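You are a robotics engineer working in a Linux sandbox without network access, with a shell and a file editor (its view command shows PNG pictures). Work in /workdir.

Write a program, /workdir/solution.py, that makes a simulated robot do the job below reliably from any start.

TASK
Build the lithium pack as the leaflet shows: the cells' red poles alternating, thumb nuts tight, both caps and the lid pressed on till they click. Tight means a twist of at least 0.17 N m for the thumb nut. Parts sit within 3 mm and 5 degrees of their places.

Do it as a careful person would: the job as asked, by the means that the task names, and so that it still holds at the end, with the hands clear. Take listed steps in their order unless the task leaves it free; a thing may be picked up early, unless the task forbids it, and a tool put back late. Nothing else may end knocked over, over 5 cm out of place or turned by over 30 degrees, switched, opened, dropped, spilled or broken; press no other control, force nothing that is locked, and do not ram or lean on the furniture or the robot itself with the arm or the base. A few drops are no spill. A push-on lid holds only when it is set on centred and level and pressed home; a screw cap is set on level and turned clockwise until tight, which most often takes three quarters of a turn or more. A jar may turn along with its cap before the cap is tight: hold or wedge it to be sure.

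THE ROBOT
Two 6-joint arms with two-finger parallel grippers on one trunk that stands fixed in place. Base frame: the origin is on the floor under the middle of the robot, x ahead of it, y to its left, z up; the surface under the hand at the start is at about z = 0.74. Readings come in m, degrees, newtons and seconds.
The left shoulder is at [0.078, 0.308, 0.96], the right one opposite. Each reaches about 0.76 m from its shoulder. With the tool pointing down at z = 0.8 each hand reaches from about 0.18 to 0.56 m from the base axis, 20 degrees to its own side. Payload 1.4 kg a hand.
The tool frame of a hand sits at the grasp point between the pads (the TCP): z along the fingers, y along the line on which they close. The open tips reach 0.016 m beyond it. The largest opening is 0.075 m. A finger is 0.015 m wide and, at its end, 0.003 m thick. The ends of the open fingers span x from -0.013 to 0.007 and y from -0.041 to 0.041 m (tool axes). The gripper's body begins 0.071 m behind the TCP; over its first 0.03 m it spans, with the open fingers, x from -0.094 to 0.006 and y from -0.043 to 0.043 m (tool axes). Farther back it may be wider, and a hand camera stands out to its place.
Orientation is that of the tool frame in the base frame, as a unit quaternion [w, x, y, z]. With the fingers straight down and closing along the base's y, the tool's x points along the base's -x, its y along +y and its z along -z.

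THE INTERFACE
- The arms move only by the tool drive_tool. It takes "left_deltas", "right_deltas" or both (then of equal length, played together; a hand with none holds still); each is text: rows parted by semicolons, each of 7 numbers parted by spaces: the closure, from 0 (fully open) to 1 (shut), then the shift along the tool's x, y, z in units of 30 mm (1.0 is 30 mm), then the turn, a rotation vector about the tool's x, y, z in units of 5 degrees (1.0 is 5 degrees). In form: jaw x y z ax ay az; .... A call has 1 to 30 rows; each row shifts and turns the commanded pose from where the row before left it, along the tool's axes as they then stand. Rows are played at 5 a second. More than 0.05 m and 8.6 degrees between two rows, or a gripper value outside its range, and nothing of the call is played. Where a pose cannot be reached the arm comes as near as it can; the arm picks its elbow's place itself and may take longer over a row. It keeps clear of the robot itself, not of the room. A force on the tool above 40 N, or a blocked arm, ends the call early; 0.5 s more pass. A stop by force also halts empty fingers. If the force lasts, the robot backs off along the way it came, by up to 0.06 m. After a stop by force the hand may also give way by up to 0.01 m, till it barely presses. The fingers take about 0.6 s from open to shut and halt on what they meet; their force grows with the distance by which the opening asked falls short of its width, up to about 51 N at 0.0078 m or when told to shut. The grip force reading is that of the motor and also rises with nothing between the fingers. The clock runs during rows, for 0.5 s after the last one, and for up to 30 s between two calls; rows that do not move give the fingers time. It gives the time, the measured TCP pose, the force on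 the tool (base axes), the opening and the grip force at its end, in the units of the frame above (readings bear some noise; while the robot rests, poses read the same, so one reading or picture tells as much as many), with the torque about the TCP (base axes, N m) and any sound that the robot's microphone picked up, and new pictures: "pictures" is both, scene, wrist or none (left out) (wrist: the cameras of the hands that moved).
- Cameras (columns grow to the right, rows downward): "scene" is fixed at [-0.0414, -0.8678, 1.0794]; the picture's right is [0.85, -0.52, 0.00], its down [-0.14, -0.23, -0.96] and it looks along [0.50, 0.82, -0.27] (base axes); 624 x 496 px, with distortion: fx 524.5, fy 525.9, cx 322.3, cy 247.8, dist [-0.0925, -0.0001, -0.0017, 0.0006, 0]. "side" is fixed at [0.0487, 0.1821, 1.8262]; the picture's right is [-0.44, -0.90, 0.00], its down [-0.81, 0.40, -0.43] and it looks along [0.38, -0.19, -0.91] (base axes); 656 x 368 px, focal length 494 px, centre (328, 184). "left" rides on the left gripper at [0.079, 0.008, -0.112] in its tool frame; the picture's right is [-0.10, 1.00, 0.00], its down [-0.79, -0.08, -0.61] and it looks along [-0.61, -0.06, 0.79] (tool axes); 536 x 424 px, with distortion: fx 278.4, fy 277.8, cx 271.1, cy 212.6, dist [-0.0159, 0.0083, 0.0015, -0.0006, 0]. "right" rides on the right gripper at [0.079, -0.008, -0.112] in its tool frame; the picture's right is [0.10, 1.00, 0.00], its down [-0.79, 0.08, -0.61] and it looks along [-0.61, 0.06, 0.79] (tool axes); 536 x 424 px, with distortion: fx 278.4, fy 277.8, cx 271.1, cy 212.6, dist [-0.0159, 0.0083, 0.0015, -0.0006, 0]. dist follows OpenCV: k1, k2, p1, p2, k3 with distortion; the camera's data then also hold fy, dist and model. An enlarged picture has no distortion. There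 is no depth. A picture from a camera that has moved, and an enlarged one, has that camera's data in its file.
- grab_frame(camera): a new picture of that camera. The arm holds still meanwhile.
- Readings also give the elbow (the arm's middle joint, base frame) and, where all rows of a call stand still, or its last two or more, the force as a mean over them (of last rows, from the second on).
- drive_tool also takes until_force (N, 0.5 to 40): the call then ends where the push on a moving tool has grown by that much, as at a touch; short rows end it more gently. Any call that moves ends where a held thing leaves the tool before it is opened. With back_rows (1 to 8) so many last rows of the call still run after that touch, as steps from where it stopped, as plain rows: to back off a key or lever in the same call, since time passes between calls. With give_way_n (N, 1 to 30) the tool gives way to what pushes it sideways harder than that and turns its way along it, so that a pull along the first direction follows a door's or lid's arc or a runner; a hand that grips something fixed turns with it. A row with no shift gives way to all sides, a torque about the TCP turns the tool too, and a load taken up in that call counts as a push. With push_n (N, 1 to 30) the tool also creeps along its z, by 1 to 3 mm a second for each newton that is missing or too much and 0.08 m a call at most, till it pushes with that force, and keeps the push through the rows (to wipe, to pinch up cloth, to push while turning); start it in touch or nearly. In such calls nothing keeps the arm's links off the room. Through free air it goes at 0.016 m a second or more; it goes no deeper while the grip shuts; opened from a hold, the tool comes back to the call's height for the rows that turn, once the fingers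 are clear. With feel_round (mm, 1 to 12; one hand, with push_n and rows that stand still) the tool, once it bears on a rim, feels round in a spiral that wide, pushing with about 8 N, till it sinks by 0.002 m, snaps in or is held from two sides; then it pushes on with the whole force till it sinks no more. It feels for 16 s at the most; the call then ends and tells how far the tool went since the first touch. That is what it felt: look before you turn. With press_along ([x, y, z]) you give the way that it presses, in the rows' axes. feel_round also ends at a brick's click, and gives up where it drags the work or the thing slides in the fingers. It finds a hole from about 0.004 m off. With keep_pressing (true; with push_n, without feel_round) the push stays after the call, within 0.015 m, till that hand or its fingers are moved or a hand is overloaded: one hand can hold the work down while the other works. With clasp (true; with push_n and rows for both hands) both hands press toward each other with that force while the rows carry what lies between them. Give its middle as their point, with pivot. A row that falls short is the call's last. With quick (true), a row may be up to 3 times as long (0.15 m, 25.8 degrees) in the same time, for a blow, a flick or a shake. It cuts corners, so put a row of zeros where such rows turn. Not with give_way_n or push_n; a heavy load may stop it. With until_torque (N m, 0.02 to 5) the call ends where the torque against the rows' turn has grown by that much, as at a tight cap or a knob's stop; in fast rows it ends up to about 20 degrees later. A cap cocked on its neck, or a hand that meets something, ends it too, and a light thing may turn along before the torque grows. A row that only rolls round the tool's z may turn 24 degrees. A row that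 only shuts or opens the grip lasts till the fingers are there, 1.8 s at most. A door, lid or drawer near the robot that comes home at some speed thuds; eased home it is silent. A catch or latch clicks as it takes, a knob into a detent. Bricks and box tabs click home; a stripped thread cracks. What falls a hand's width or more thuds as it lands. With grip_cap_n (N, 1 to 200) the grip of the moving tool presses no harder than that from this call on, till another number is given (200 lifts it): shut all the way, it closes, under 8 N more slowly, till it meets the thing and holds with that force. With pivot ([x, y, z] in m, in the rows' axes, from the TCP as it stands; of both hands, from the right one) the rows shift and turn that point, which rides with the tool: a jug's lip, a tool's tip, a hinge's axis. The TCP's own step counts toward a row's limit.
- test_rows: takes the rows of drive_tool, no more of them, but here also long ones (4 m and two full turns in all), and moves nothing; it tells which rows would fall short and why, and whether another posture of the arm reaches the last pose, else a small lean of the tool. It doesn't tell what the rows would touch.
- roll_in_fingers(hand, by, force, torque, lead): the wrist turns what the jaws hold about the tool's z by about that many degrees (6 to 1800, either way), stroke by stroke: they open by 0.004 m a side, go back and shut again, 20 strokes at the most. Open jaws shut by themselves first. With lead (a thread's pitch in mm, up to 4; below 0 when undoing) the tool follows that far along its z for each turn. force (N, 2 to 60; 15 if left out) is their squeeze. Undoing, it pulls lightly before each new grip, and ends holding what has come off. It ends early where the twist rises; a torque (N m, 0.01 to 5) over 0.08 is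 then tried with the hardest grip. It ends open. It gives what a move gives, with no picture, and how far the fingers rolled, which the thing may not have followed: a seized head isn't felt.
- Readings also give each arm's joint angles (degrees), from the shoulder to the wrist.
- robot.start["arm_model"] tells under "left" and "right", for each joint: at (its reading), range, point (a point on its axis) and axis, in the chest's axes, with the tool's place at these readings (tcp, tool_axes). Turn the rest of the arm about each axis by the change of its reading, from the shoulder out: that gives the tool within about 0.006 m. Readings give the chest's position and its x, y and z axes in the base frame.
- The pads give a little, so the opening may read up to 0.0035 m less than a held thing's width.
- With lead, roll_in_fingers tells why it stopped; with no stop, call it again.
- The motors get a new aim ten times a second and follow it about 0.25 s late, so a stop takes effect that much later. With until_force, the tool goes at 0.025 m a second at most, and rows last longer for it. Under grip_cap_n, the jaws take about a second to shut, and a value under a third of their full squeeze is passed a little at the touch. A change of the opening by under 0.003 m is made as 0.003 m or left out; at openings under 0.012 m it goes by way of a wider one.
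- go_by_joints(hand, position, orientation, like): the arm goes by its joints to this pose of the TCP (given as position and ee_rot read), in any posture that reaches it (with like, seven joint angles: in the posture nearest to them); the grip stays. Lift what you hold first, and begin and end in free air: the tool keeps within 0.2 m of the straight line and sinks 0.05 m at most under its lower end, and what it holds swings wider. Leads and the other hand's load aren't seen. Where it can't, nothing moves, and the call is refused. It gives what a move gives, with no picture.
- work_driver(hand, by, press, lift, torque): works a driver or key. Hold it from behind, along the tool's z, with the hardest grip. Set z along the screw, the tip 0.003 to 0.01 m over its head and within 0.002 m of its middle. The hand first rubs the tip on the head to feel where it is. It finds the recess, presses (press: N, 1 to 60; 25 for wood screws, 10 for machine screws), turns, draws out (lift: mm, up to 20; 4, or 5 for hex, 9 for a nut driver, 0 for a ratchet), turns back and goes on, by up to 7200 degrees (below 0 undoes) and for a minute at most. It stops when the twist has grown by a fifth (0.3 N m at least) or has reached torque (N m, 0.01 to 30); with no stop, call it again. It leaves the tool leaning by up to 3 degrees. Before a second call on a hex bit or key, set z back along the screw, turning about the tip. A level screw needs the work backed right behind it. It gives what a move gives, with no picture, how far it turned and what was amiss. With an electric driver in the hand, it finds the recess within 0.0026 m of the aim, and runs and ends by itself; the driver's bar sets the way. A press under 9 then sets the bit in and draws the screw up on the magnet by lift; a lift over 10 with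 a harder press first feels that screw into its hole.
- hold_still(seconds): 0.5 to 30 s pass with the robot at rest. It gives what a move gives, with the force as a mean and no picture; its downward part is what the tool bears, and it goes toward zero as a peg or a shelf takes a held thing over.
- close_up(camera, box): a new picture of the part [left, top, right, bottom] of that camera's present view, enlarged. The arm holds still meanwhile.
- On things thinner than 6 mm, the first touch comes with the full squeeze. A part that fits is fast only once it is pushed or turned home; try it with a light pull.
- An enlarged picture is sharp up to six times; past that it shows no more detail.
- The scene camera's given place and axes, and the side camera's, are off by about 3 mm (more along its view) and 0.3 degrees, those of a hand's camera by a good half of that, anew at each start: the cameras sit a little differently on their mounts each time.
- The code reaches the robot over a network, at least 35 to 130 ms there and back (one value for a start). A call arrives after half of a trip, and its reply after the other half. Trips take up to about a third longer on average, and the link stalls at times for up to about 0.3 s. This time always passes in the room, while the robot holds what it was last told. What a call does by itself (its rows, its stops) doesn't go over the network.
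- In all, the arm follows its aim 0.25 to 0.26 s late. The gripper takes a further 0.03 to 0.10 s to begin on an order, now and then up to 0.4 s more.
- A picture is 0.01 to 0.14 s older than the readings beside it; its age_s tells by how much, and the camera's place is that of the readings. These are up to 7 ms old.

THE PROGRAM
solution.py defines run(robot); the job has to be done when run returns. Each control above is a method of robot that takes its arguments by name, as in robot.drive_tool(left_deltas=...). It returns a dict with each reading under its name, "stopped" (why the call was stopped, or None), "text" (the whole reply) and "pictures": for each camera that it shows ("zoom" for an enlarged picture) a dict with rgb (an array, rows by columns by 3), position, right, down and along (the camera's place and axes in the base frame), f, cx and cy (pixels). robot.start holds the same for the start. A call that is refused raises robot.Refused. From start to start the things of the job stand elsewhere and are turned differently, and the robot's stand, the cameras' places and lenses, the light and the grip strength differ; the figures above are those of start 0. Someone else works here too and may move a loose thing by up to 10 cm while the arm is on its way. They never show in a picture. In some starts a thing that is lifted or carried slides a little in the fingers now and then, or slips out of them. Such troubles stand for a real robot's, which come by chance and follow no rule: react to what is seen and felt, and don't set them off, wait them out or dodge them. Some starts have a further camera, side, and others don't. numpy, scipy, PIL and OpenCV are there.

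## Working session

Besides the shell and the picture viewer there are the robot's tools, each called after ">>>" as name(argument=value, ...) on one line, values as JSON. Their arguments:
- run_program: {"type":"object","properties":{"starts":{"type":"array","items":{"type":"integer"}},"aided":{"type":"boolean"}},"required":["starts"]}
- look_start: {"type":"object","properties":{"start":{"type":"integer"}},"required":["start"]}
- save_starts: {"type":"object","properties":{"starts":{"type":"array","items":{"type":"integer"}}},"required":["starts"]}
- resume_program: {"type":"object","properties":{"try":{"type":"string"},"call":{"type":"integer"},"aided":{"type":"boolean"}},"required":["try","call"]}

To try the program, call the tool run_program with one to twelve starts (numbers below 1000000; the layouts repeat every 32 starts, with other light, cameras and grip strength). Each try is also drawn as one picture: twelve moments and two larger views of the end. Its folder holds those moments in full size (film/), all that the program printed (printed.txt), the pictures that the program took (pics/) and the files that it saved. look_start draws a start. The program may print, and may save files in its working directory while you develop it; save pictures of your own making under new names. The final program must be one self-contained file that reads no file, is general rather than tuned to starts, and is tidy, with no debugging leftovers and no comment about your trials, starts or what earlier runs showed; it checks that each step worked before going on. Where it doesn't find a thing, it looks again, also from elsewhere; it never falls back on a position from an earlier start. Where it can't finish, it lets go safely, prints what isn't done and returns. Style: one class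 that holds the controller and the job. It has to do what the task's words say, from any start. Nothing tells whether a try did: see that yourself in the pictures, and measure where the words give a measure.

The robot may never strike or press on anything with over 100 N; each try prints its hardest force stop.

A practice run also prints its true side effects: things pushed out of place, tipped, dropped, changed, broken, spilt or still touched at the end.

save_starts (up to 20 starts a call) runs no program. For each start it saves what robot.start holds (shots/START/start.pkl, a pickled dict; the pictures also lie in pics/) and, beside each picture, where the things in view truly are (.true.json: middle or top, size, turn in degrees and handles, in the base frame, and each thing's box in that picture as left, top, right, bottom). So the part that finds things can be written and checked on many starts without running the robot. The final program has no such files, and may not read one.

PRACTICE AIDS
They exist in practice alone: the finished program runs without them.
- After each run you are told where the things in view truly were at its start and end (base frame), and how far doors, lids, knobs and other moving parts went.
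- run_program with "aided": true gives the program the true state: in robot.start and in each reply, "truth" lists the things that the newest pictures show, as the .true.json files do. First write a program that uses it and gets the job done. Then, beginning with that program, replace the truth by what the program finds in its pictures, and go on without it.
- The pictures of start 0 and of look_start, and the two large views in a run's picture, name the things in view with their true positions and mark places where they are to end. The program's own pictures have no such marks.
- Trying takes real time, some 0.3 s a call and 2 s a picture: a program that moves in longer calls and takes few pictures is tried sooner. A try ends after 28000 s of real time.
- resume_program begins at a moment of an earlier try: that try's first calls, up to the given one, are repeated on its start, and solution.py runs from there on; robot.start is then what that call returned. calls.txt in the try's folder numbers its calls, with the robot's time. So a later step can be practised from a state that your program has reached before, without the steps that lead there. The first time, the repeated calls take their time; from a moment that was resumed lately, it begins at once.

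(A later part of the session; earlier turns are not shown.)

```bash
cd /workdir && sed -n 250,493p src/60_class.py
```

```text
        close = found & (abs(error) < 0.9 + 0.2 * MM * view.lens[0] / seen[:, 2])
        telling = np.square(slope[:, :3] / norm(slope[:, :3], axis=1)[:, None]) * marks.sharp[:, None]
        return Record(pose=guess @ motion(step), information=blur @ information, pull=blur @ pull, count=marks.sharp.sum(),
                      length=len(np.unique(project(view.lens, seen[marks.sharp]) // 8, axis=0)),
                      quality=close[marks.sharp].mean(), weakest=((close @ telling + 1) / (telling.sum(0) + 1)).min())

    def hidden(self, view, thing, in_front, paints=range(len(PAINTS))):
        """The pixels that the gripper and the other things' paints take up (all of them, or just those before the thing)."""
        others = self.others(thing) + [self.body]
        first = [thing] + self.riders(thing) if in_front else []
        scene = render(view.lens, view.whole, self.items(view, first + others), 0.5)
        taken = self.widen((scene.owner >= len(first)) & np.isin(scene.paint, paints), 1).repeat(2, 0).repeat(2, 1)
        return view.blocked | taken[:view.whole[1][1], :view.whole[1][0]]

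    def track(self, view, thing):
        """Looks for a known thing where it should be, then round about.  True if seen, None if out of view."""
        guess, rows = self.foresee(view.hand, thing)
        spread, points = rows @ self.covariance @ rows.T, self.surface(thing, self.riders(thing))
        _, covered, whole = agreement(view, points, guess, view.blocked)
        if covered < 0.15 * whole or covered < 60 or guess[2, 3] > 0.7:
            return None
        slack = (scatter(5, 5, 5, 5, 5, 5) if thing.parent in self.hands else
                 scatter(2, 2, 3, 2, 2, 3) if thing.parent else own_axes(thing.pose, scatter(7, 7, 0, 0, 0, 7)))
        slack[5, 5] *= thing.kind not in ROUND
        rim = norm(points[:, :2], axis=1).max()
        best = Record(merit=0.36)
        for added, doubt in ((0 * slack, 0), (slack, 0.12), (9 * slack, 0.2))[:2 + (thing.parent in self.hands)]:
            wide, step = 3 * spread + 0.015 * slack + added, np.zeros(6)
            reach = 2 * np.sqrt(np.diag(wide) @ np.repeat([1, rim**2], 3) / 2) * view.lens[0] / guess[2, 3]
            if reach > 12:
                hidden = self.hidden(view, thing, True)
                step = best_step(lambda steps: agreement(view, points, guess @ motion(steps), hidden)[0], wide)
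            fit = self.align(view, thing, guess, wide, step, min(reach, 9))
            if fit and fit.count >= 10:
                best = max(best, Record(merit=min(fit.weakest, fit.quality - 0.09) - doubt, fit=fit, added=added), key=attrgetter("merit"))
            elif not doubt:
                return None
            if best.merit > 0.5:
                break
        if hasattr(best, "fit"):
            surprise = solve(np.eye(6) + best.fit.information @ spread, best.fit.pull)
            if surprise @ spread @ surprise > 30:
                self.loosen(thing, np.maximum(slack, best.added))
            self.correct(rows, best.fit)
            thing.misses = 0
            view.seen.append(thing)
            return True
        _, covered, whole = agreement(view, points, guess, self.hidden(view, thing, True))
        return False if covered > 0.5 * whole and guess[2, 3] < 0.5 else None

    def register(self, view):
        """Where the camera's place is in doubt, finds it roughly by all that stands on the table."""
        sights = [(agreement(view, self.skins[t.kind], self.foresee(view.hand, t)[0], view.blocked)[1], t)
                  for t in self.others() if t.parent not in self.hands]
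        sights = [t for covered, t in sorted(sights, key=lambda sight: -sight[0]) if covered > 50]
        if len(sights) > 1:
            guess, rows = self.foresee(view.hand, sights[0])
            spread, points = rows @ self.covariance @ rows.T, self.surface(sights[0], sights[1:])
            if np.trace(spread[:3, :3]) > (5 * MM)**2:
                step = best_step(lambda steps: agreement(view, points, guess @ motion(steps), view.blocked)[0], 2 * spread, 700)
                information = inv(scatter(4, 4, 4, 1.5, 1.5, 1.5))
                self.correct(rows, Record(information=information, pull=information @ step))

    def track_fingers(self, view):
        """The open fingers show how the camera sits on the hand."""
        fingers = Record(name="fingers", kind="fingers", parent=view.hand, pose=np.eye(4), columns=None)
        guess, rows = self.foresee(view.hand, fingers)
        fit = self.align(view, fingers, guess, 3 * rows @ self.covariance @ rows.T, np.zeros(6), 9)
        if fit and fit.quality > 0.5:
            blur = inv(np.eye(6) + fit.information @ scatter(0.8, 0.8, 0.8, 1, 1, 1))
            self.correct(rows, Record(information=blur @ fit.information, pull=blur @ fit.pull))

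    def discover(self, view, thing, farthest=0.82):
        """Searches the picture's unexplained part for a thing whose place is not known."""
        paints, sign, radius = (LOST_SIGNS if thing.lost else SIGNS)[thing.kind]
        paints, pitch, last = list(map(PAINTS.index, paints.split())), max(4, radius / 5) * MM, thing.pose
        spots = np.stack(np.meshgrid(np.arange(0.13, farthest, pitch), np.arange(-0.72, 0.72, pitch), TABLE + sign[2] * MM), -1)[:, :, 0]
        hidden = self.hidden(view, thing, False, paints if thing.lost else range(len(PAINTS)))
        seen = apply(inv(view.hand.camera), spots)
        shade, inside = pick(np.where(hidden, -1, view.shades), project(view.lens, seen))
        near = np.any([norm(spots[..., :2] - hand.base[:2], axis=2) < 0.71 for hand in self.hands], 0) & (norm(seen, axis=2) < 0.62)
        likeness = LIKENESS[shade][..., paints].max(-1) * (inside & (shade >= 0) & near)
        patch = np.subtract(*(cv2.GaussianBlur(likeness, (0, 0), radius * MM / pitch * k) for k in (0.5, 1.6)))
        peaks = np.argwhere((patch > 0.15) & (patch == cv2.dilate(patch, np.ones((7, 7)))))
        for row, column in sorted(peaks, key=lambda peak: -patch[tuple(peak)])[:6]:
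            finds = []
            for pose, spread in self.places(view, thing, spots[row, column], hidden):
                if thing in (self.case, self.rack) and np.cos(heading(pose) - heading(last)) < 0:
                    pose = pose @ planar(0, 0, 0, np.pi)
                self.attach(thing, None, pose, spread)
                if thing.kind in ("case", "cell"):
                    self.face(thing, [view])
                guess, rows = self.foresee(view.hand, thing)
                fit = self.align(view, thing, guess, rows @ self.covariance @ rows.T, np.zeros(6), view.lens[0] / 30)
                if fit and fit.count >= 20 and self.plausible(view, thing, fit):
                    finds.append(Record(cost=fit.length * (0.6 - fit.quality), pose=thing.pose, spread=spread, rows=rows, fit=fit))
            if finds:
                best = min(finds, key=by_cost)
                self.attach(thing, None, best.pose, best.spread)
                self.correct(best.rows, best.fit)
                for rider in self.riders(thing):
                    rider.known = True
                view.seen.append(thing)
                return True
        thing.pose, thing.known = last, False
        return False

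    def places(self, view, thing, spot, hidden):
        """The poses at which a thing fills a patch seen towards a spot.  A lost part may rest in any way, also on other things."""
        _, sign, radius = (LOST_SIGNS if thing.lost else SIGNS)[thing.kind]
        eye, points = view.hand.camera[:3, 3], self.surface(thing, self.riders(thing))
        decks = [other for other in self.others(thing) if thing.lost and other.kind in DECKS]
        for rest, deck in product(GRIPS[thing.kind].rests if thing.lost else [np.eye(4)], [None] + decks):
            middle = apply(rest, np.array([sign]) * MM)[0]
            level = self.world(deck)[2, 3] + DECKS[deck.kind] * MM if deck else TABLE
            origin, rest = rigid(eye + (spot - eye) * (eye[2] - level - middle[2]) / (eye[2] - spot[2])), rigid(-middle) @ rest
            if deck and apart(thing.kind, origin @ rest, deck.kind, self.world(deck)) > MM:
                continue
            ground = scatter(0, 0, 4, 6, 6, 0) if deck else ON_TABLE
            roam = scatter(radius / 2, radius / 2, 0, 0, 0, 120 * (thing.kind not in ROUND or abs(rest[2, 2]) < 0.5)) + ground * bool(deck)
            seen = inv(view.hand.camera) @ origin
            step = motion(best_step(lambda steps: agreement(view, points, seen @ motion(steps) @ rest, hidden)[0], roam, 900))
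            merit, covered, whole = agreement(view, points, seen @ step @ rest, hidden)
            if covered > 0.6 * whole and merit > 0.15 * covered:
                for yaw in (0, 180, 90, -90)[:1 if abs(rest[2, 2]) > 0.5 else 4 if thing.kind in ROUND else 2]:
                    pose = origin @ step @ planar(0, 0, 0, yaw * DEG) @ rest
                    yield pose, own_axes(pose, scatter(15, 15, 0, 0, 0, 15) + ground)

    def plausible(self, view, thing, fit):
        """Whether a fit counts as a find.  A small part has bare table round it, which its drawing on the leaflet has not."""
        if thing.kind not in SMALL:
            return fit.quality > 0.6
        middle = planar(*footprint(thing.kind, view.hand.camera @ fit.pose)[0], TABLE, np.arange(40) * 9 * DEG)
        ring = apply(inv(view.hand.camera) @ middle, np.array([[0.016, 0, 0], [0.022, 0, 0]]))
        shade, inside = pick(np.where(self.hidden(view, None, False), -1, view.shades), project(view.lens, ring))
        shade = shade[inside & (shade >= 0)]
        grounds = [0] if self.world(thing)[0, 3] > 0.53 else [0, PAINTS.index("white")]
        bare = LIKENESS[shade][:, grounds].max(1).mean() > 0.65 - 0.15 * thing.lost if len(shade) > 15 else thing.lost
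        return bare and fit.quality > 0.75 - 0.1 * thing.lost - 0.1 * (view.lens[0] > 500)

    def forget(self, thing):
        """Gives up a thing's place; after the survey, a light part counts as lost and may have toppled."""
        thing.pose, thing.parent, thing.known = self.world(thing), None, False
        if not thing.lost:
            thing.trace = thing.pose[:2, 3]
        thing.lost = thing.kind in TOPPLING and self.table is not None
        for seat in self.seats:
            if seat.part is thing:
                seat.part, seat.fast, seat.done = None, False, False

    def study(self, view, farthest=0.82):
        """Follows the known things in a picture and searches it for the missing ones."""
        self.prepare(view)
        self.register(view)
        for thing in self.things[::-1]:
            if thing.known and thing.kind in SMALL and not thing.parent and self.clearance(thing.pose[None], CORE, [thing])[0] < -0.004:
                self.forget(thing)
            if thing.known and self.track(view, thing) is False and not any(rider in view.seen for rider in self.riders(thing)):
                thing.misses += 1
                if thing.misses > 1 and not thing.parent and (thing is not self.rack or self.riders(thing)):
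                    self.forget(thing)
        for kind in STOCK:
            for thing in sorted(self.of_kind(kind), key=attrgetter("lost"), reverse=True):
                if not thing.known and not thing.parent and not self.discover(view, thing, farthest):
                    break
        return view

    def look(self, hand):
        """Takes and studies a picture.  How a lost part rests is told from an enlarged one."""
        view = self.study(self.take_picture(hand))
        for thing in [thing for thing in view.seen if thing.lost]:
            pixels, size = project(view.lens, apply(self.foresee(hand, thing)[0], self.shapes[thing.kind].corners)), view.whole[1]
            half = size * np.clip(1.2 * (np.ptp(pixels, axis=0) / size).max(), 0.12, 0.5)
            middle = np.clip(pixels.mean(0), half, size - half)
            enlarged = self.take_picture(hand, np.r_[middle - half, middle + half])
            self.forget(thing)
            self.prepare(enlarged)
            thing.lost = not self.discover(enlarged, thing)
        return view

    def face(self, thing, views):
        """Turns the model of the case or of a cell so that its red marks lie where the pictures show them."""
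        marks, votes = self.skins[thing.kind][self.skins[thing.kind][:, 7] == PAINTS.index("red")], np.zeros(2)
        for view in views:
            self.prepare(view)
            both = inv(view.hand.camera) @ thing.pose @ planar(0, 0, 0, np.array([0, np.pi]))
            votes += agreement(view, marks, both, self.hidden(view, thing, True))[0]
        if votes[1] > votes[0] + 15:
            thing.pose = thing.pose @ planar(0, 0, 0, np.pi)
            self.covariance[thing.columns] *= np.tile([-1, -1, 1], 2)[:, None]
            self.covariance[:, thing.columns] *= np.tile([-1, -1, 1], 2)

    def map_table(self, views):
        """The usable table top: from its near edge, where it gets bright, as far as things stand on it."""
        ahead = np.arange(0.12, 0.4, 0.002)
        spots = np.stack(np.meshgrid(ahead, np.linspace(-0.35, 0.35, 71), TABLE), -1)[:, :, 0]
        sums = np.zeros((2, len(ahead)))
        for view in views:
            self.prepare(view)
            light = (view.raw[..., 1] / view.hand.white[1]) * ~self.hidden(view, None, False)
            light, inside = pick(light, project(view.lens, apply(inv(view.hand.camera), spots)))
            sums += (np.minimum(light, 0.8) * inside).sum(0), (inside & (light > 0)).sum(0)
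        light = np.where(sums[1] > 3, sums[0] / (sums[1] + 1e-9), 0.4)
        edge, sideways = ahead[6 + (light[6:] - light[:-6]).argmax()], [self.world(thing)[1, 3] for thing in self.others()]
        self.table = np.array([[max(edge + 0.01, 0.175), min(sideways)], [edge + 0.38, max(sideways)]])

    def survey(self):
        """Pictures the table from both hands, learns the arms' errors and finds all parts."""
        views = []
        for hand in self.hands:
            self.park(hand)
        for hand in self.hands:
            for viewpoint in VIEWPOINTS:
                self.travel(hand, self.viewpoint(hand, *viewpoint))
                views.append(self.take_picture(hand))
            self.park(hand)
        self.make_out(views)
        return views

    def make_out(self, views):
        now = [hand.joints for hand in self.hands]
        for hand in self.hands:
            pixels = np.vstack([view.raw[:170:4, ::4].reshape(-1, 3) for view in views if view.hand is hand]).astype(float)
            pixels = pixels[pixels[:, 0] > pixels[:, 2]]
            hand.white = np.median(pixels[pixels.sum(1) > np.percentile(pixels.sum(1), 55)], 0)
        for x, spacer in zip((-0.055, 0, 0.055), self.of_kind("spacer")):
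            spacer.parent, spacer.pose = self.rack, rigid((x, 0, 0.008))
        for _ in range(2):
            self.doubt_arms()
            for thing in self.things:
                thing.known &= thing.kind not in SMALL
                self.loosen(thing, scatter(0.5, 1, 0.3, 0.3, 0.7, 0.5) if thing.parent else scatter(8, 8, 0, 0, 0, 4) + ON_TABLE)
            for view in views:
                self.prepare(view)
                self.track_fingers(view)
                self.study(view, farthest=0.56)
        for view in views:
            self.study(view)
        if self.case.known:
            self.face(self.case, views)
        self.map_table(views)
        for hand, joints in zip(self.hands, now):
            self.joints_now(hand, joints)
```

```bash
cd /workdir && cat src/80_job.py src/90_run.py
```

```text
    # ------------------------------------------------------------ looking again

    def look_at(self, point):
        """Takes a picture of a point from a viewpoint chosen by chance among the easy ones."""
        yaws, tilts, ranges = np.array(list(product(np.arange(-90, 91, 30) * DEG, np.arange(0, 46, 15) * DEG, (0.24, 0.3, 0.36)))).T
        views = []
        for hand in self.hands:
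            x, y, _ = point - hand.base
            poses = (planar(*point, np.arctan2(y, x) + yaws) @ rigid(turn=-tilts[:, None] * Y) @ DOWN
                     @ rigid(-hand.mount[:3, 3] - np.outer(ranges, (-0.3, 0, 0.95))))
            good = (leeway(self.reach(hand, poses)) > 3 * DEG) & (self.room(hand, poses, hand_balls(WIDEST)) > 0.03) & (poses[:, 2, 3] > TABLE + 0.15)
            costs = 6 * ranges + tilts + 4 * norm(poses[:, :3, 3] - hand.pose[:3, 3], axis=1) + self.dice.uniform(0, 1.5, len(poses))
            views += [Record(cost=cost, hand=hand, pose=pose) for cost, pose in zip(costs[good], poses[good])]
        if views:
            best = min(views, key=by_cost)
            self.employ(best.hand)
            self.travel(best.hand, best.pose)
            self.set_jaws(best.hand, WIDEST)
            return self.look(best.hand)

    def search(self, wanted):
        """Looks for missing things wherever they are likeliest: near their last trace, and where no picture has shown the table."""
        spots = np.stack(np.meshgrid(np.arange(self.table[0, 0] - 0.02, 0.7, 0.02), np.arange(-0.7, 0.7, 0.02), TABLE), -1)[:, :, 0]
        odds = 0.2 + (abs(spots[..., 1] - self.table[:, 1].mean()) < np.ptp(self.table[:, 1]) / 2 + 0.05)
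        for trace in [thing.trace for thing in wanted if not thing.known and thing.trace is not None]:
            odds += 100 * np.exp(-norm(spots[..., :2] - trace, axis=2) / 0.06)
        for _ in range(20):
            if all(thing.known for thing in wanted):
                return
            point = spots.reshape(-1, 3)[cv2.GaussianBlur(odds, (0, 0), 1.5).argmax()]
            view = self.look_at(point)
            odds *= np.where(norm(spots - point, axis=2) < 0.05, 0.6, 1)
            if view:
                seen = apply(inv(view.hand.camera), spots)
                hidden, inside = pick(self.widen(self.hidden(view, None, False), 8), project(view.lens, seen))
                odds *= np.where(inside & ~hidden & (norm(seen, axis=2) < 0.45), 0.2, 1)
        for thing in wanted:
            thing.trace = None

    def watch(self, hand, thing):
        """Takes a picture in which a thing has to show, unless it is hidden."""
        for _ in range(2):
            view = self.look(hand)
            if thing.known and not thing.misses:
                return view
        if thing.parent is None or thing.misses > 5 and thing.parent not in self.hands:
            self.forget(thing)
        raise RuntimeError(f"the {thing.kind} is not where it should be")

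    def line_up(self, hand, thing, target, slack, point=np.eye(4)):
        """Nudges and looks in turn until the tool is at a pose that depends on what is seen."""
        for _ in range(4):
            self.settle(hand, target(), slack, point)
            self.watch(hand, thing)
            if self.near(hand, target(), 1.3 * slack, point):
                return
        if not self.near(hand, target(), slack + 3 * MM, point):
            raise RuntimeError(f"the {hand.name} hand does not line up on the {thing.kind}")

    # ------------------------------------------------------------ taking and putting

    def take(self, move):
        """Grips a thing, having made sure by sight that it is still there and the fingers are free."""
        hand, thing, grip = move.hand, move.thing, GRIPS[move.thing.kind]
        width, skew, planned = grip.widths[move.grasp], twist(inv(move.take) @ move.skew @ move.take), self.world(thing)
        opening = opening_for(thing.kind, width, move.skew)

        def grasp(height=0.0):
            return raised(self.world(thing) @ move.skew @ move.take, height)

        self.tried.append(grasp())
        self.employ(hand)
        self.set_jaws(hand, opening)
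        self.travel(hand, self.above(hand, grasp(grip.bite + LIFT), 0.012))
        view = self.watch(hand, thing)
        if thing.kind == "cell" and not thing.parent:
            self.face(thing, [view])
        shift = twist(inv(planned) @ self.world(thing))
        if norm(shift[:3]) > 0.015 or norm(shift[3:]) > 10 * DEG or self.clearance(grasp()[None], hand_balls(opening), [thing])[0] < -MM:
            raise RuntimeError(f"things have moved round the {thing.kind}")
        self.line_up(hand, thing, lambda: grasp(grip.bite + 0.006), 1.5 * MM)
        self.glide(hand, grasp())
        self.line_up(hand, thing, grasp, 1.2 * MM)
        self.set_jaws(hand, 0)
        if abs(hand.opening + MM - width) > 0.004 + 0.005 * grip.hinged[move.grasp] + 0.03 * norm(skew[3:]):
            self.set_jaws(hand, max(opening, hand.opening + 0.008))
            self.glide(hand, grasp(grip.bite + LIFT))
            if not thing.parent:
                self.forget(thing)
            raise RuntimeError(f"the fingers missed the {thing.kind}")
        if norm(skew) > 0.01:
            self.attach(thing, hand, inv(move.take), adjoint(move.take) @ (scatter(3, 1, 3, 2, 3, 2) + np.outer(skew, skew) / 9) @ adjoint(move.take).T)
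        else:
            kept = np.array([1, 0, 1, 0, 1, thing.kind in ROUND])
            self.hand_over(thing, hand, inv(move.take), kept, scatter(0.3, 0.2, 0.3, 0.1, 0.5, 0.3), move.take)
        hand.held, thing.grasp = thing, move.grasp

    def lift(self, hand, height):
        """Takes up the held thing's weight, goes straight up and sees that it comes along."""
        hand.weight = GRIPS[hand.held.kind].weight
        self.glide(hand, self.above(hand, self.tool_at(hand, hand.wanted), height))
        self.watch(hand, hand.held)

    def release(self, hand, parent, level=None):
        """Lets the held thing's weight down and opens the fingers; it then rests upright, or as in a given pose."""
        thing = hand.held
        self.relax(hand)
        if level is None:
            level = (inv(parent.pose) if parent else np.eye(4)) @ self.world(thing)
            level = planar(*level[:2, 3], level[2, 3] if parent else TABLE, heading(level))
        self.set_jaws(hand, opening_for(thing.kind, GRIPS[thing.kind].widths[thing.grasp]))
        self.hand_over(thing, parent, level, np.array([1, 1, parent is not None, 0, 0, 1]),
                       scatter(0.6, 0.6, 0.6 * bool(parent), 0.3, 0.3, 1), rigid(turn=-twist(level)[3:]))
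        hand.held = None

    def withdraw(self, hand, thing):
        """Draws the open fingers clear of a thing and sees that it stays."""
        self.glide(hand, self.above(hand, hand.pose, GRIPS[thing.kind].bite + LIFT))
        self.watch(hand, thing)

    def set_down(self, move, anyhow):
        """Puts the held thing on a free spot of the table; with anyhow, also where it comes to rest too high."""
        hand, thing = move.hand, move.thing
        spot = move.spot @ move.put @ inv(GRIPS[thing.kind].poses[move.grasp]) @ self.turn_of(thing)
        self.travel(hand, raised(spot, 0.025) @ inv(thing.pose))
        self.look(hand)
        if any(apart(thing.kind, spot, other.kind, self.world(other)) < 0.005 for other in self.others(thing)):
            raise RuntimeError("the spot on the table is taken")
        self.settle(hand, raised(spot, 0.006) @ inv(thing.pose), 3 * MM, thing.pose)
        self.glide(hand, raised(spot, -0.004) @ inv(thing.pose), 0.005)
        if (self.world(thing) - spot)[2, 3] > 0.009 and not anyhow:
            self.tried.append(hand.pose)
            self.lift(hand, 0.03)
            raise RuntimeError("something lies on the spot on the table")
        self.release(hand, None, spot)
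        self.withdraw(hand, thing)

    @staticmethod
    def turn_of(thing):
        """Which of its like-looking turns a thing has in the fingers."""
        grip = GRIPS[thing.kind]
        turn = heading(grip.poses[thing.grasp] @ thing.pose)
        return planar(0, 0, 0, turn if thing.kind in ROUND else np.round(turn / np.pi) * np.pi)

    def offset(self, seat, part):
        """How far a part is off a seat: sideways, upwards and by its tilt."""
        pose = inv(self.case.pose @ self.goal(seat)) @ self.world(part)
        return norm(pose[:2, 3]), pose[2, 3], np.arccos(min(pose[2, 2], 1))

    def insert(self, move, seat):
        """Lines the held part up over its seat and lowers it in; where it lands on the rim, it tries round about."""
        hand, part, grip = move.hand, move.thing, GRIPS[seat.kind]
        turn, aside = move.put @ inv(grip.poses[move.grasp]), np.zeros(3)

        def tool(height):
            return self.case.pose @ rigid(aside + height * Z) @ self.goal(seat) @ turn @ self.turn_of(part) @ inv(part.pose)

        self.tried.append(tool(0))
        self.travel(hand, self.above(hand, tool(grip.rise), 0.01))
        self.watch(hand, self.case)
        for aside in ROUND_ABOUT:
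            self.line_up(hand, part, lambda: tool(grip.entry + HOVER), 0.6 * MM, part.pose)
            self.glide(hand, tool(max(grip.entry - 0.015, -0.004)), 0.005)
            if self.offset(seat, part)[1] < grip.entry - 0.0035:
                seat.part, self.clicked = part, False
                return self.glide(hand, tool(-0.003))
            self.watch(hand, part)
        self.lift(hand, grip.rise - grip.entry)
        raise RuntimeError(f"the {part.kind} does not go in")

    def fasten(self, hand, seat):
        """Makes the part in a seat fast, lets go and checks how it sits."""
        part = seat.part
        if seat.kind == "nut":
            self.tighten(hand, seat)
        else:
            self.press_home(hand, seat)
            self.release(hand, self.case)
        self.withdraw(hand, part)
        self.inspect(seat)

    def inspect(self, seat):
        """A seat is done if its part is fast and in place; a part that is beside it or on its rim counts as loose again."""
        aside, up, tilt = self.offset(seat, seat.part)
        seat.done = seat.fast and aside < 4 * MM and up < 3 * MM and tilt < 5 * DEG
        if aside > 6 * MM or up > GRIPS[seat.kind].entry - 2 * MM:
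            seat.part, seat.fast = None, False

    def press_home(self, hand, seat):
        """Presses a part down: a loose fit lightly, a push fit ever harder until it clicks."""
        if seat.kind not in CLICKING:
            self.bear(hand, -3.0)
            seat.fast = True
        for force in (8, 14, 20, 24, 28):
            if not seat.fast:
                try:
                    self.bear(hand, -force)
                finally:
                    seat.fast = self.clicked

    def swing(self, hand, nut, tool, sense, widest, **options):
        """Turns the tool round a nut, clockwise for sense 1, as far as the arm can follow."""
        axis = rigid(self.world(nut)[:3, 3])
        tools = axis @ planar(0, 0, 0, -sense * np.arange(0, widest, 4) * DEG) @ inv(axis) @ tool
        path = self.reach(hand, tools)
        free = (leeway(path) > min(5 * DEG, leeway(path[0]) - DEG)) & (self.clearance(tools, hand_balls(hand.opening), [nut]) > -MM)
        return self.follow(hand, path[:2 + np.r_[free[2:], False].argmin()], **options)

    def tighten(self, hand, seat):
        """Screws a nut down stroke by stroke, until two strokes in a row end at the twist that makes it tight."""
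        nut, stops = seat.part, 0

        def grasp():
            return planar(*self.world(nut)[:3, 3], heading(self.tool_at(hand, hand.wanted) @ inv(ON_NUT))) @ ON_NUT

        for _ in range(16):
            stopped = self.swing(hand, nut, self.tool_at(hand, hand.wanted), 1, 250, until_torque=TIGHT)["stopped"]
            stops = stops + 1 if "torque" in str(stopped) else 0
            if hand.held:
                self.release(hand, self.case)
            else:
                self.set_jaws(hand, opening_for("nut", GRIPS["nut"].widths[0]))
            self.loosen(nut, scatter(0, 0, 0.7, 0, 0, 0))
            if stops == 2:
                seat.fast = True
                return
            self.swing(hand, nut, grasp(), -1, 60 if stops else 250)
            self.line_up(hand, nut, grasp, 1.5 * MM)
            self.set_jaws(hand, 0)

    # ------------------------------------------------------------ the job

    def carry(self, move):
        if not move.hand.held:
            grip, in_case = GRIPS[move.thing.kind], move.thing.parent is self.case
            self.take(move)
            self.lift(move.hand, max(grip.bite + LIFT, in_case * grip.rise))

    def shift(self, move, anyhow=False):
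        if np.isinf(move.cost):
            raise RuntimeError("there is no free spot in reach")
        if GRIPS[move.thing.kind].hinged[move.grasp]:
            return self.stand_up(move)
        self.carry(move)
        self.set_down(move, anyhow)

    def stand_up(self, move):
        """Hinges a flat cell up by its studs, lets go and looks how it stands."""
        hand, cell = move.hand, move.thing
        self.take(move)
        self.forget(cell)
        hand.held, cell.trace = None, move.spot[:2, 3]
        self.follow(hand, self.reach(hand, move.tools @ inv(move.tools[0]) @ hand.pose), 0.01)
        self.relax(hand)
        self.set_jaws(hand, WIDEST)
        self.glide(hand, self.above(hand, hand.pose, 0.03))
        self.look(hand)
        self.search([cell])

    def shove(self, move):
        """Pushes a thing along the table and looks where it has come to lie."""
        hand, thing = move.hand, move.thing
        self.employ(hand)
        self.set_jaws(hand, 0)
        self.travel(hand, raised(self.world(thing) @ move.tools[0], 0.04))
        self.watch(hand, thing)
        tools = self.world(thing) @ move.tools
        self.glide(hand, tools[0])
        self.settle(hand, tools[0], 2 * MM)
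        self.forget(thing)
        thing.trace = move.spot[:2, 3]
        self.glide(hand, tools[-1], 0.008)
        self.glide(hand, tools[-2])
        self.glide(hand, raised(tools[-2], 0.04))
        self.search([thing])

    def dislodge(self, seat):
        """Where no part for a seat can be taken, looks for them afresh and, if that does not help, shoves one."""
        for part in self.loose(seat.kind):
            self.forget(part)
        self.search(self.of_kind(seat.kind))
        if self.plan(seat) is None:
            moves = [self.plan_shove(part) for part in self.loose(seat.kind) if not part.parent]
            if np.isfinite(list(map(by_cost, moves))).any():
                self.shove(min(moves, key=by_cost))

    def slide_case(self, move):
        hand = move.hand
        self.take(move)
        tools = move.spot @ inv(move.spot[0]) @ hand.pose
        self.follow(hand, self.reach(hand, tools), 0.012)
        self.settle(hand, tools[-1], 4 * MM, self.case.pose, 6 * DEG)
        self.release(hand, None)
        self.loosen(self.case, scatter(3, 3, 0, 0, 0, 2))
        self.withdraw(hand, self.case)

    def bring_case(self):
        """One step towards having the case where the hands reach all its seats; True once it is there."""
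        move = self.plan_case()
        if move is None:
            return True
        if not move.blockers:
            return self.slide_case(move)
        for thing in move.blockers:
            self.shift(self.relay(thing, keep_off=[("case", pose, 0.04) for pose in move.spot]))

    def make_room(self):
        """One step towards clearing away the small parts that the cells would hem in; True once there are none."""
        pack = [Record(kind="pack", parent=None, pose=self.case.pose)]
        for part in self.loose():
            if part.kind in SMALL and np.min(self.takes(part, self.loose(), pack)[0]) > np.min(self.takes(part, self.loose())[0]) + RELAY:
                move = self.relay(part)
                if np.isfinite(move.cost):
                    return self.shift(move)
        return True

    def fill(self, seat):
        """One step towards filling a seat; True once it is filled."""
        if seat.part:
            self.inspect(seat)
        move = None if seat.done else self.plan(seat)
        if seat.done:
            return True
        if move is None:
            if self.bring_case():
                self.dislodge(seat)
        elif seat.part:
            self.take(move)
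            self.fasten(move.hand, seat)
        elif move.spot is None:
            self.carry(move)
            self.insert(move, seat)
            self.fasten(move.hand, seat)
        else:
            self.shift(move)
        return seat.done

    def empty(self, hand):
        """Lets go of what a hand holds: where it stands if it stands, else on a free spot of the table."""
        thing = hand.held
        self.drive(hand, np.zeros((2, 6)))
        if hand.opening < GRIPS[thing.kind].widths[thing.grasp] - 0.005:
            hand.held, hand.weight = None, 0.0
            self.forget(thing)
        elif thing is self.case or any(seat.part is thing for seat in self.seats):
            self.release(hand, None if thing is self.case else self.case)
            self.withdraw(hand, thing)
        else:
            self.shift(self.relay(thing), anyhow=True)
            self.forget(thing)

    def recover(self):
        """Frees the hands after a mishap, and looks for what is lost."""
        for hand in self.hands:
            if hand.held:
                self.empty(hand)
            elif hand.jaw == 1:
                self.set_jaws(hand, hand.opening + 0.01)
        self.search([thing for thing in self.things if not thing.known and thing.trace is not None])

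    def persist(self, step, *arguments):
        """Repeats a step until it reports success, with a recovery after each mishap."""
        trouble = None
        for _ in range(14):
            try:
                if trouble:
                    self.recover()
                trouble = None
                if step(*arguments):
                    return
            except RuntimeError as error:
                trouble = error
        raise RuntimeError(trouble or "a part is missing or out of reach")

    def clear_hands(self):
        for hand in self.hands:
            if hand.held:
                self.empty(hand)
            self.park(hand)
        return True

    def build(self):
        try:
            self.survey()
            self.search(self.things)
            if not self.case.known:
                raise RuntimeError("the case is not to be found")
            self.persist(self.bring_case)
            self.persist(self.make_room)
            for seat in self.seats:
                self.persist(self.fill, seat)
        except (RuntimeError, self.robot.Refused) as error:
            print(f"Stopped, as {error}. Not done:", ", ".join(seat.name for seat in self.seats if not seat.done))
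        try:
            self.persist(self.clear_hands)
        except (RuntimeError, self.robot.Refused) as error:
            print(f"The hands are not clear, as {error}.")

def run(robot):
    PackBuilder(robot).build()
```

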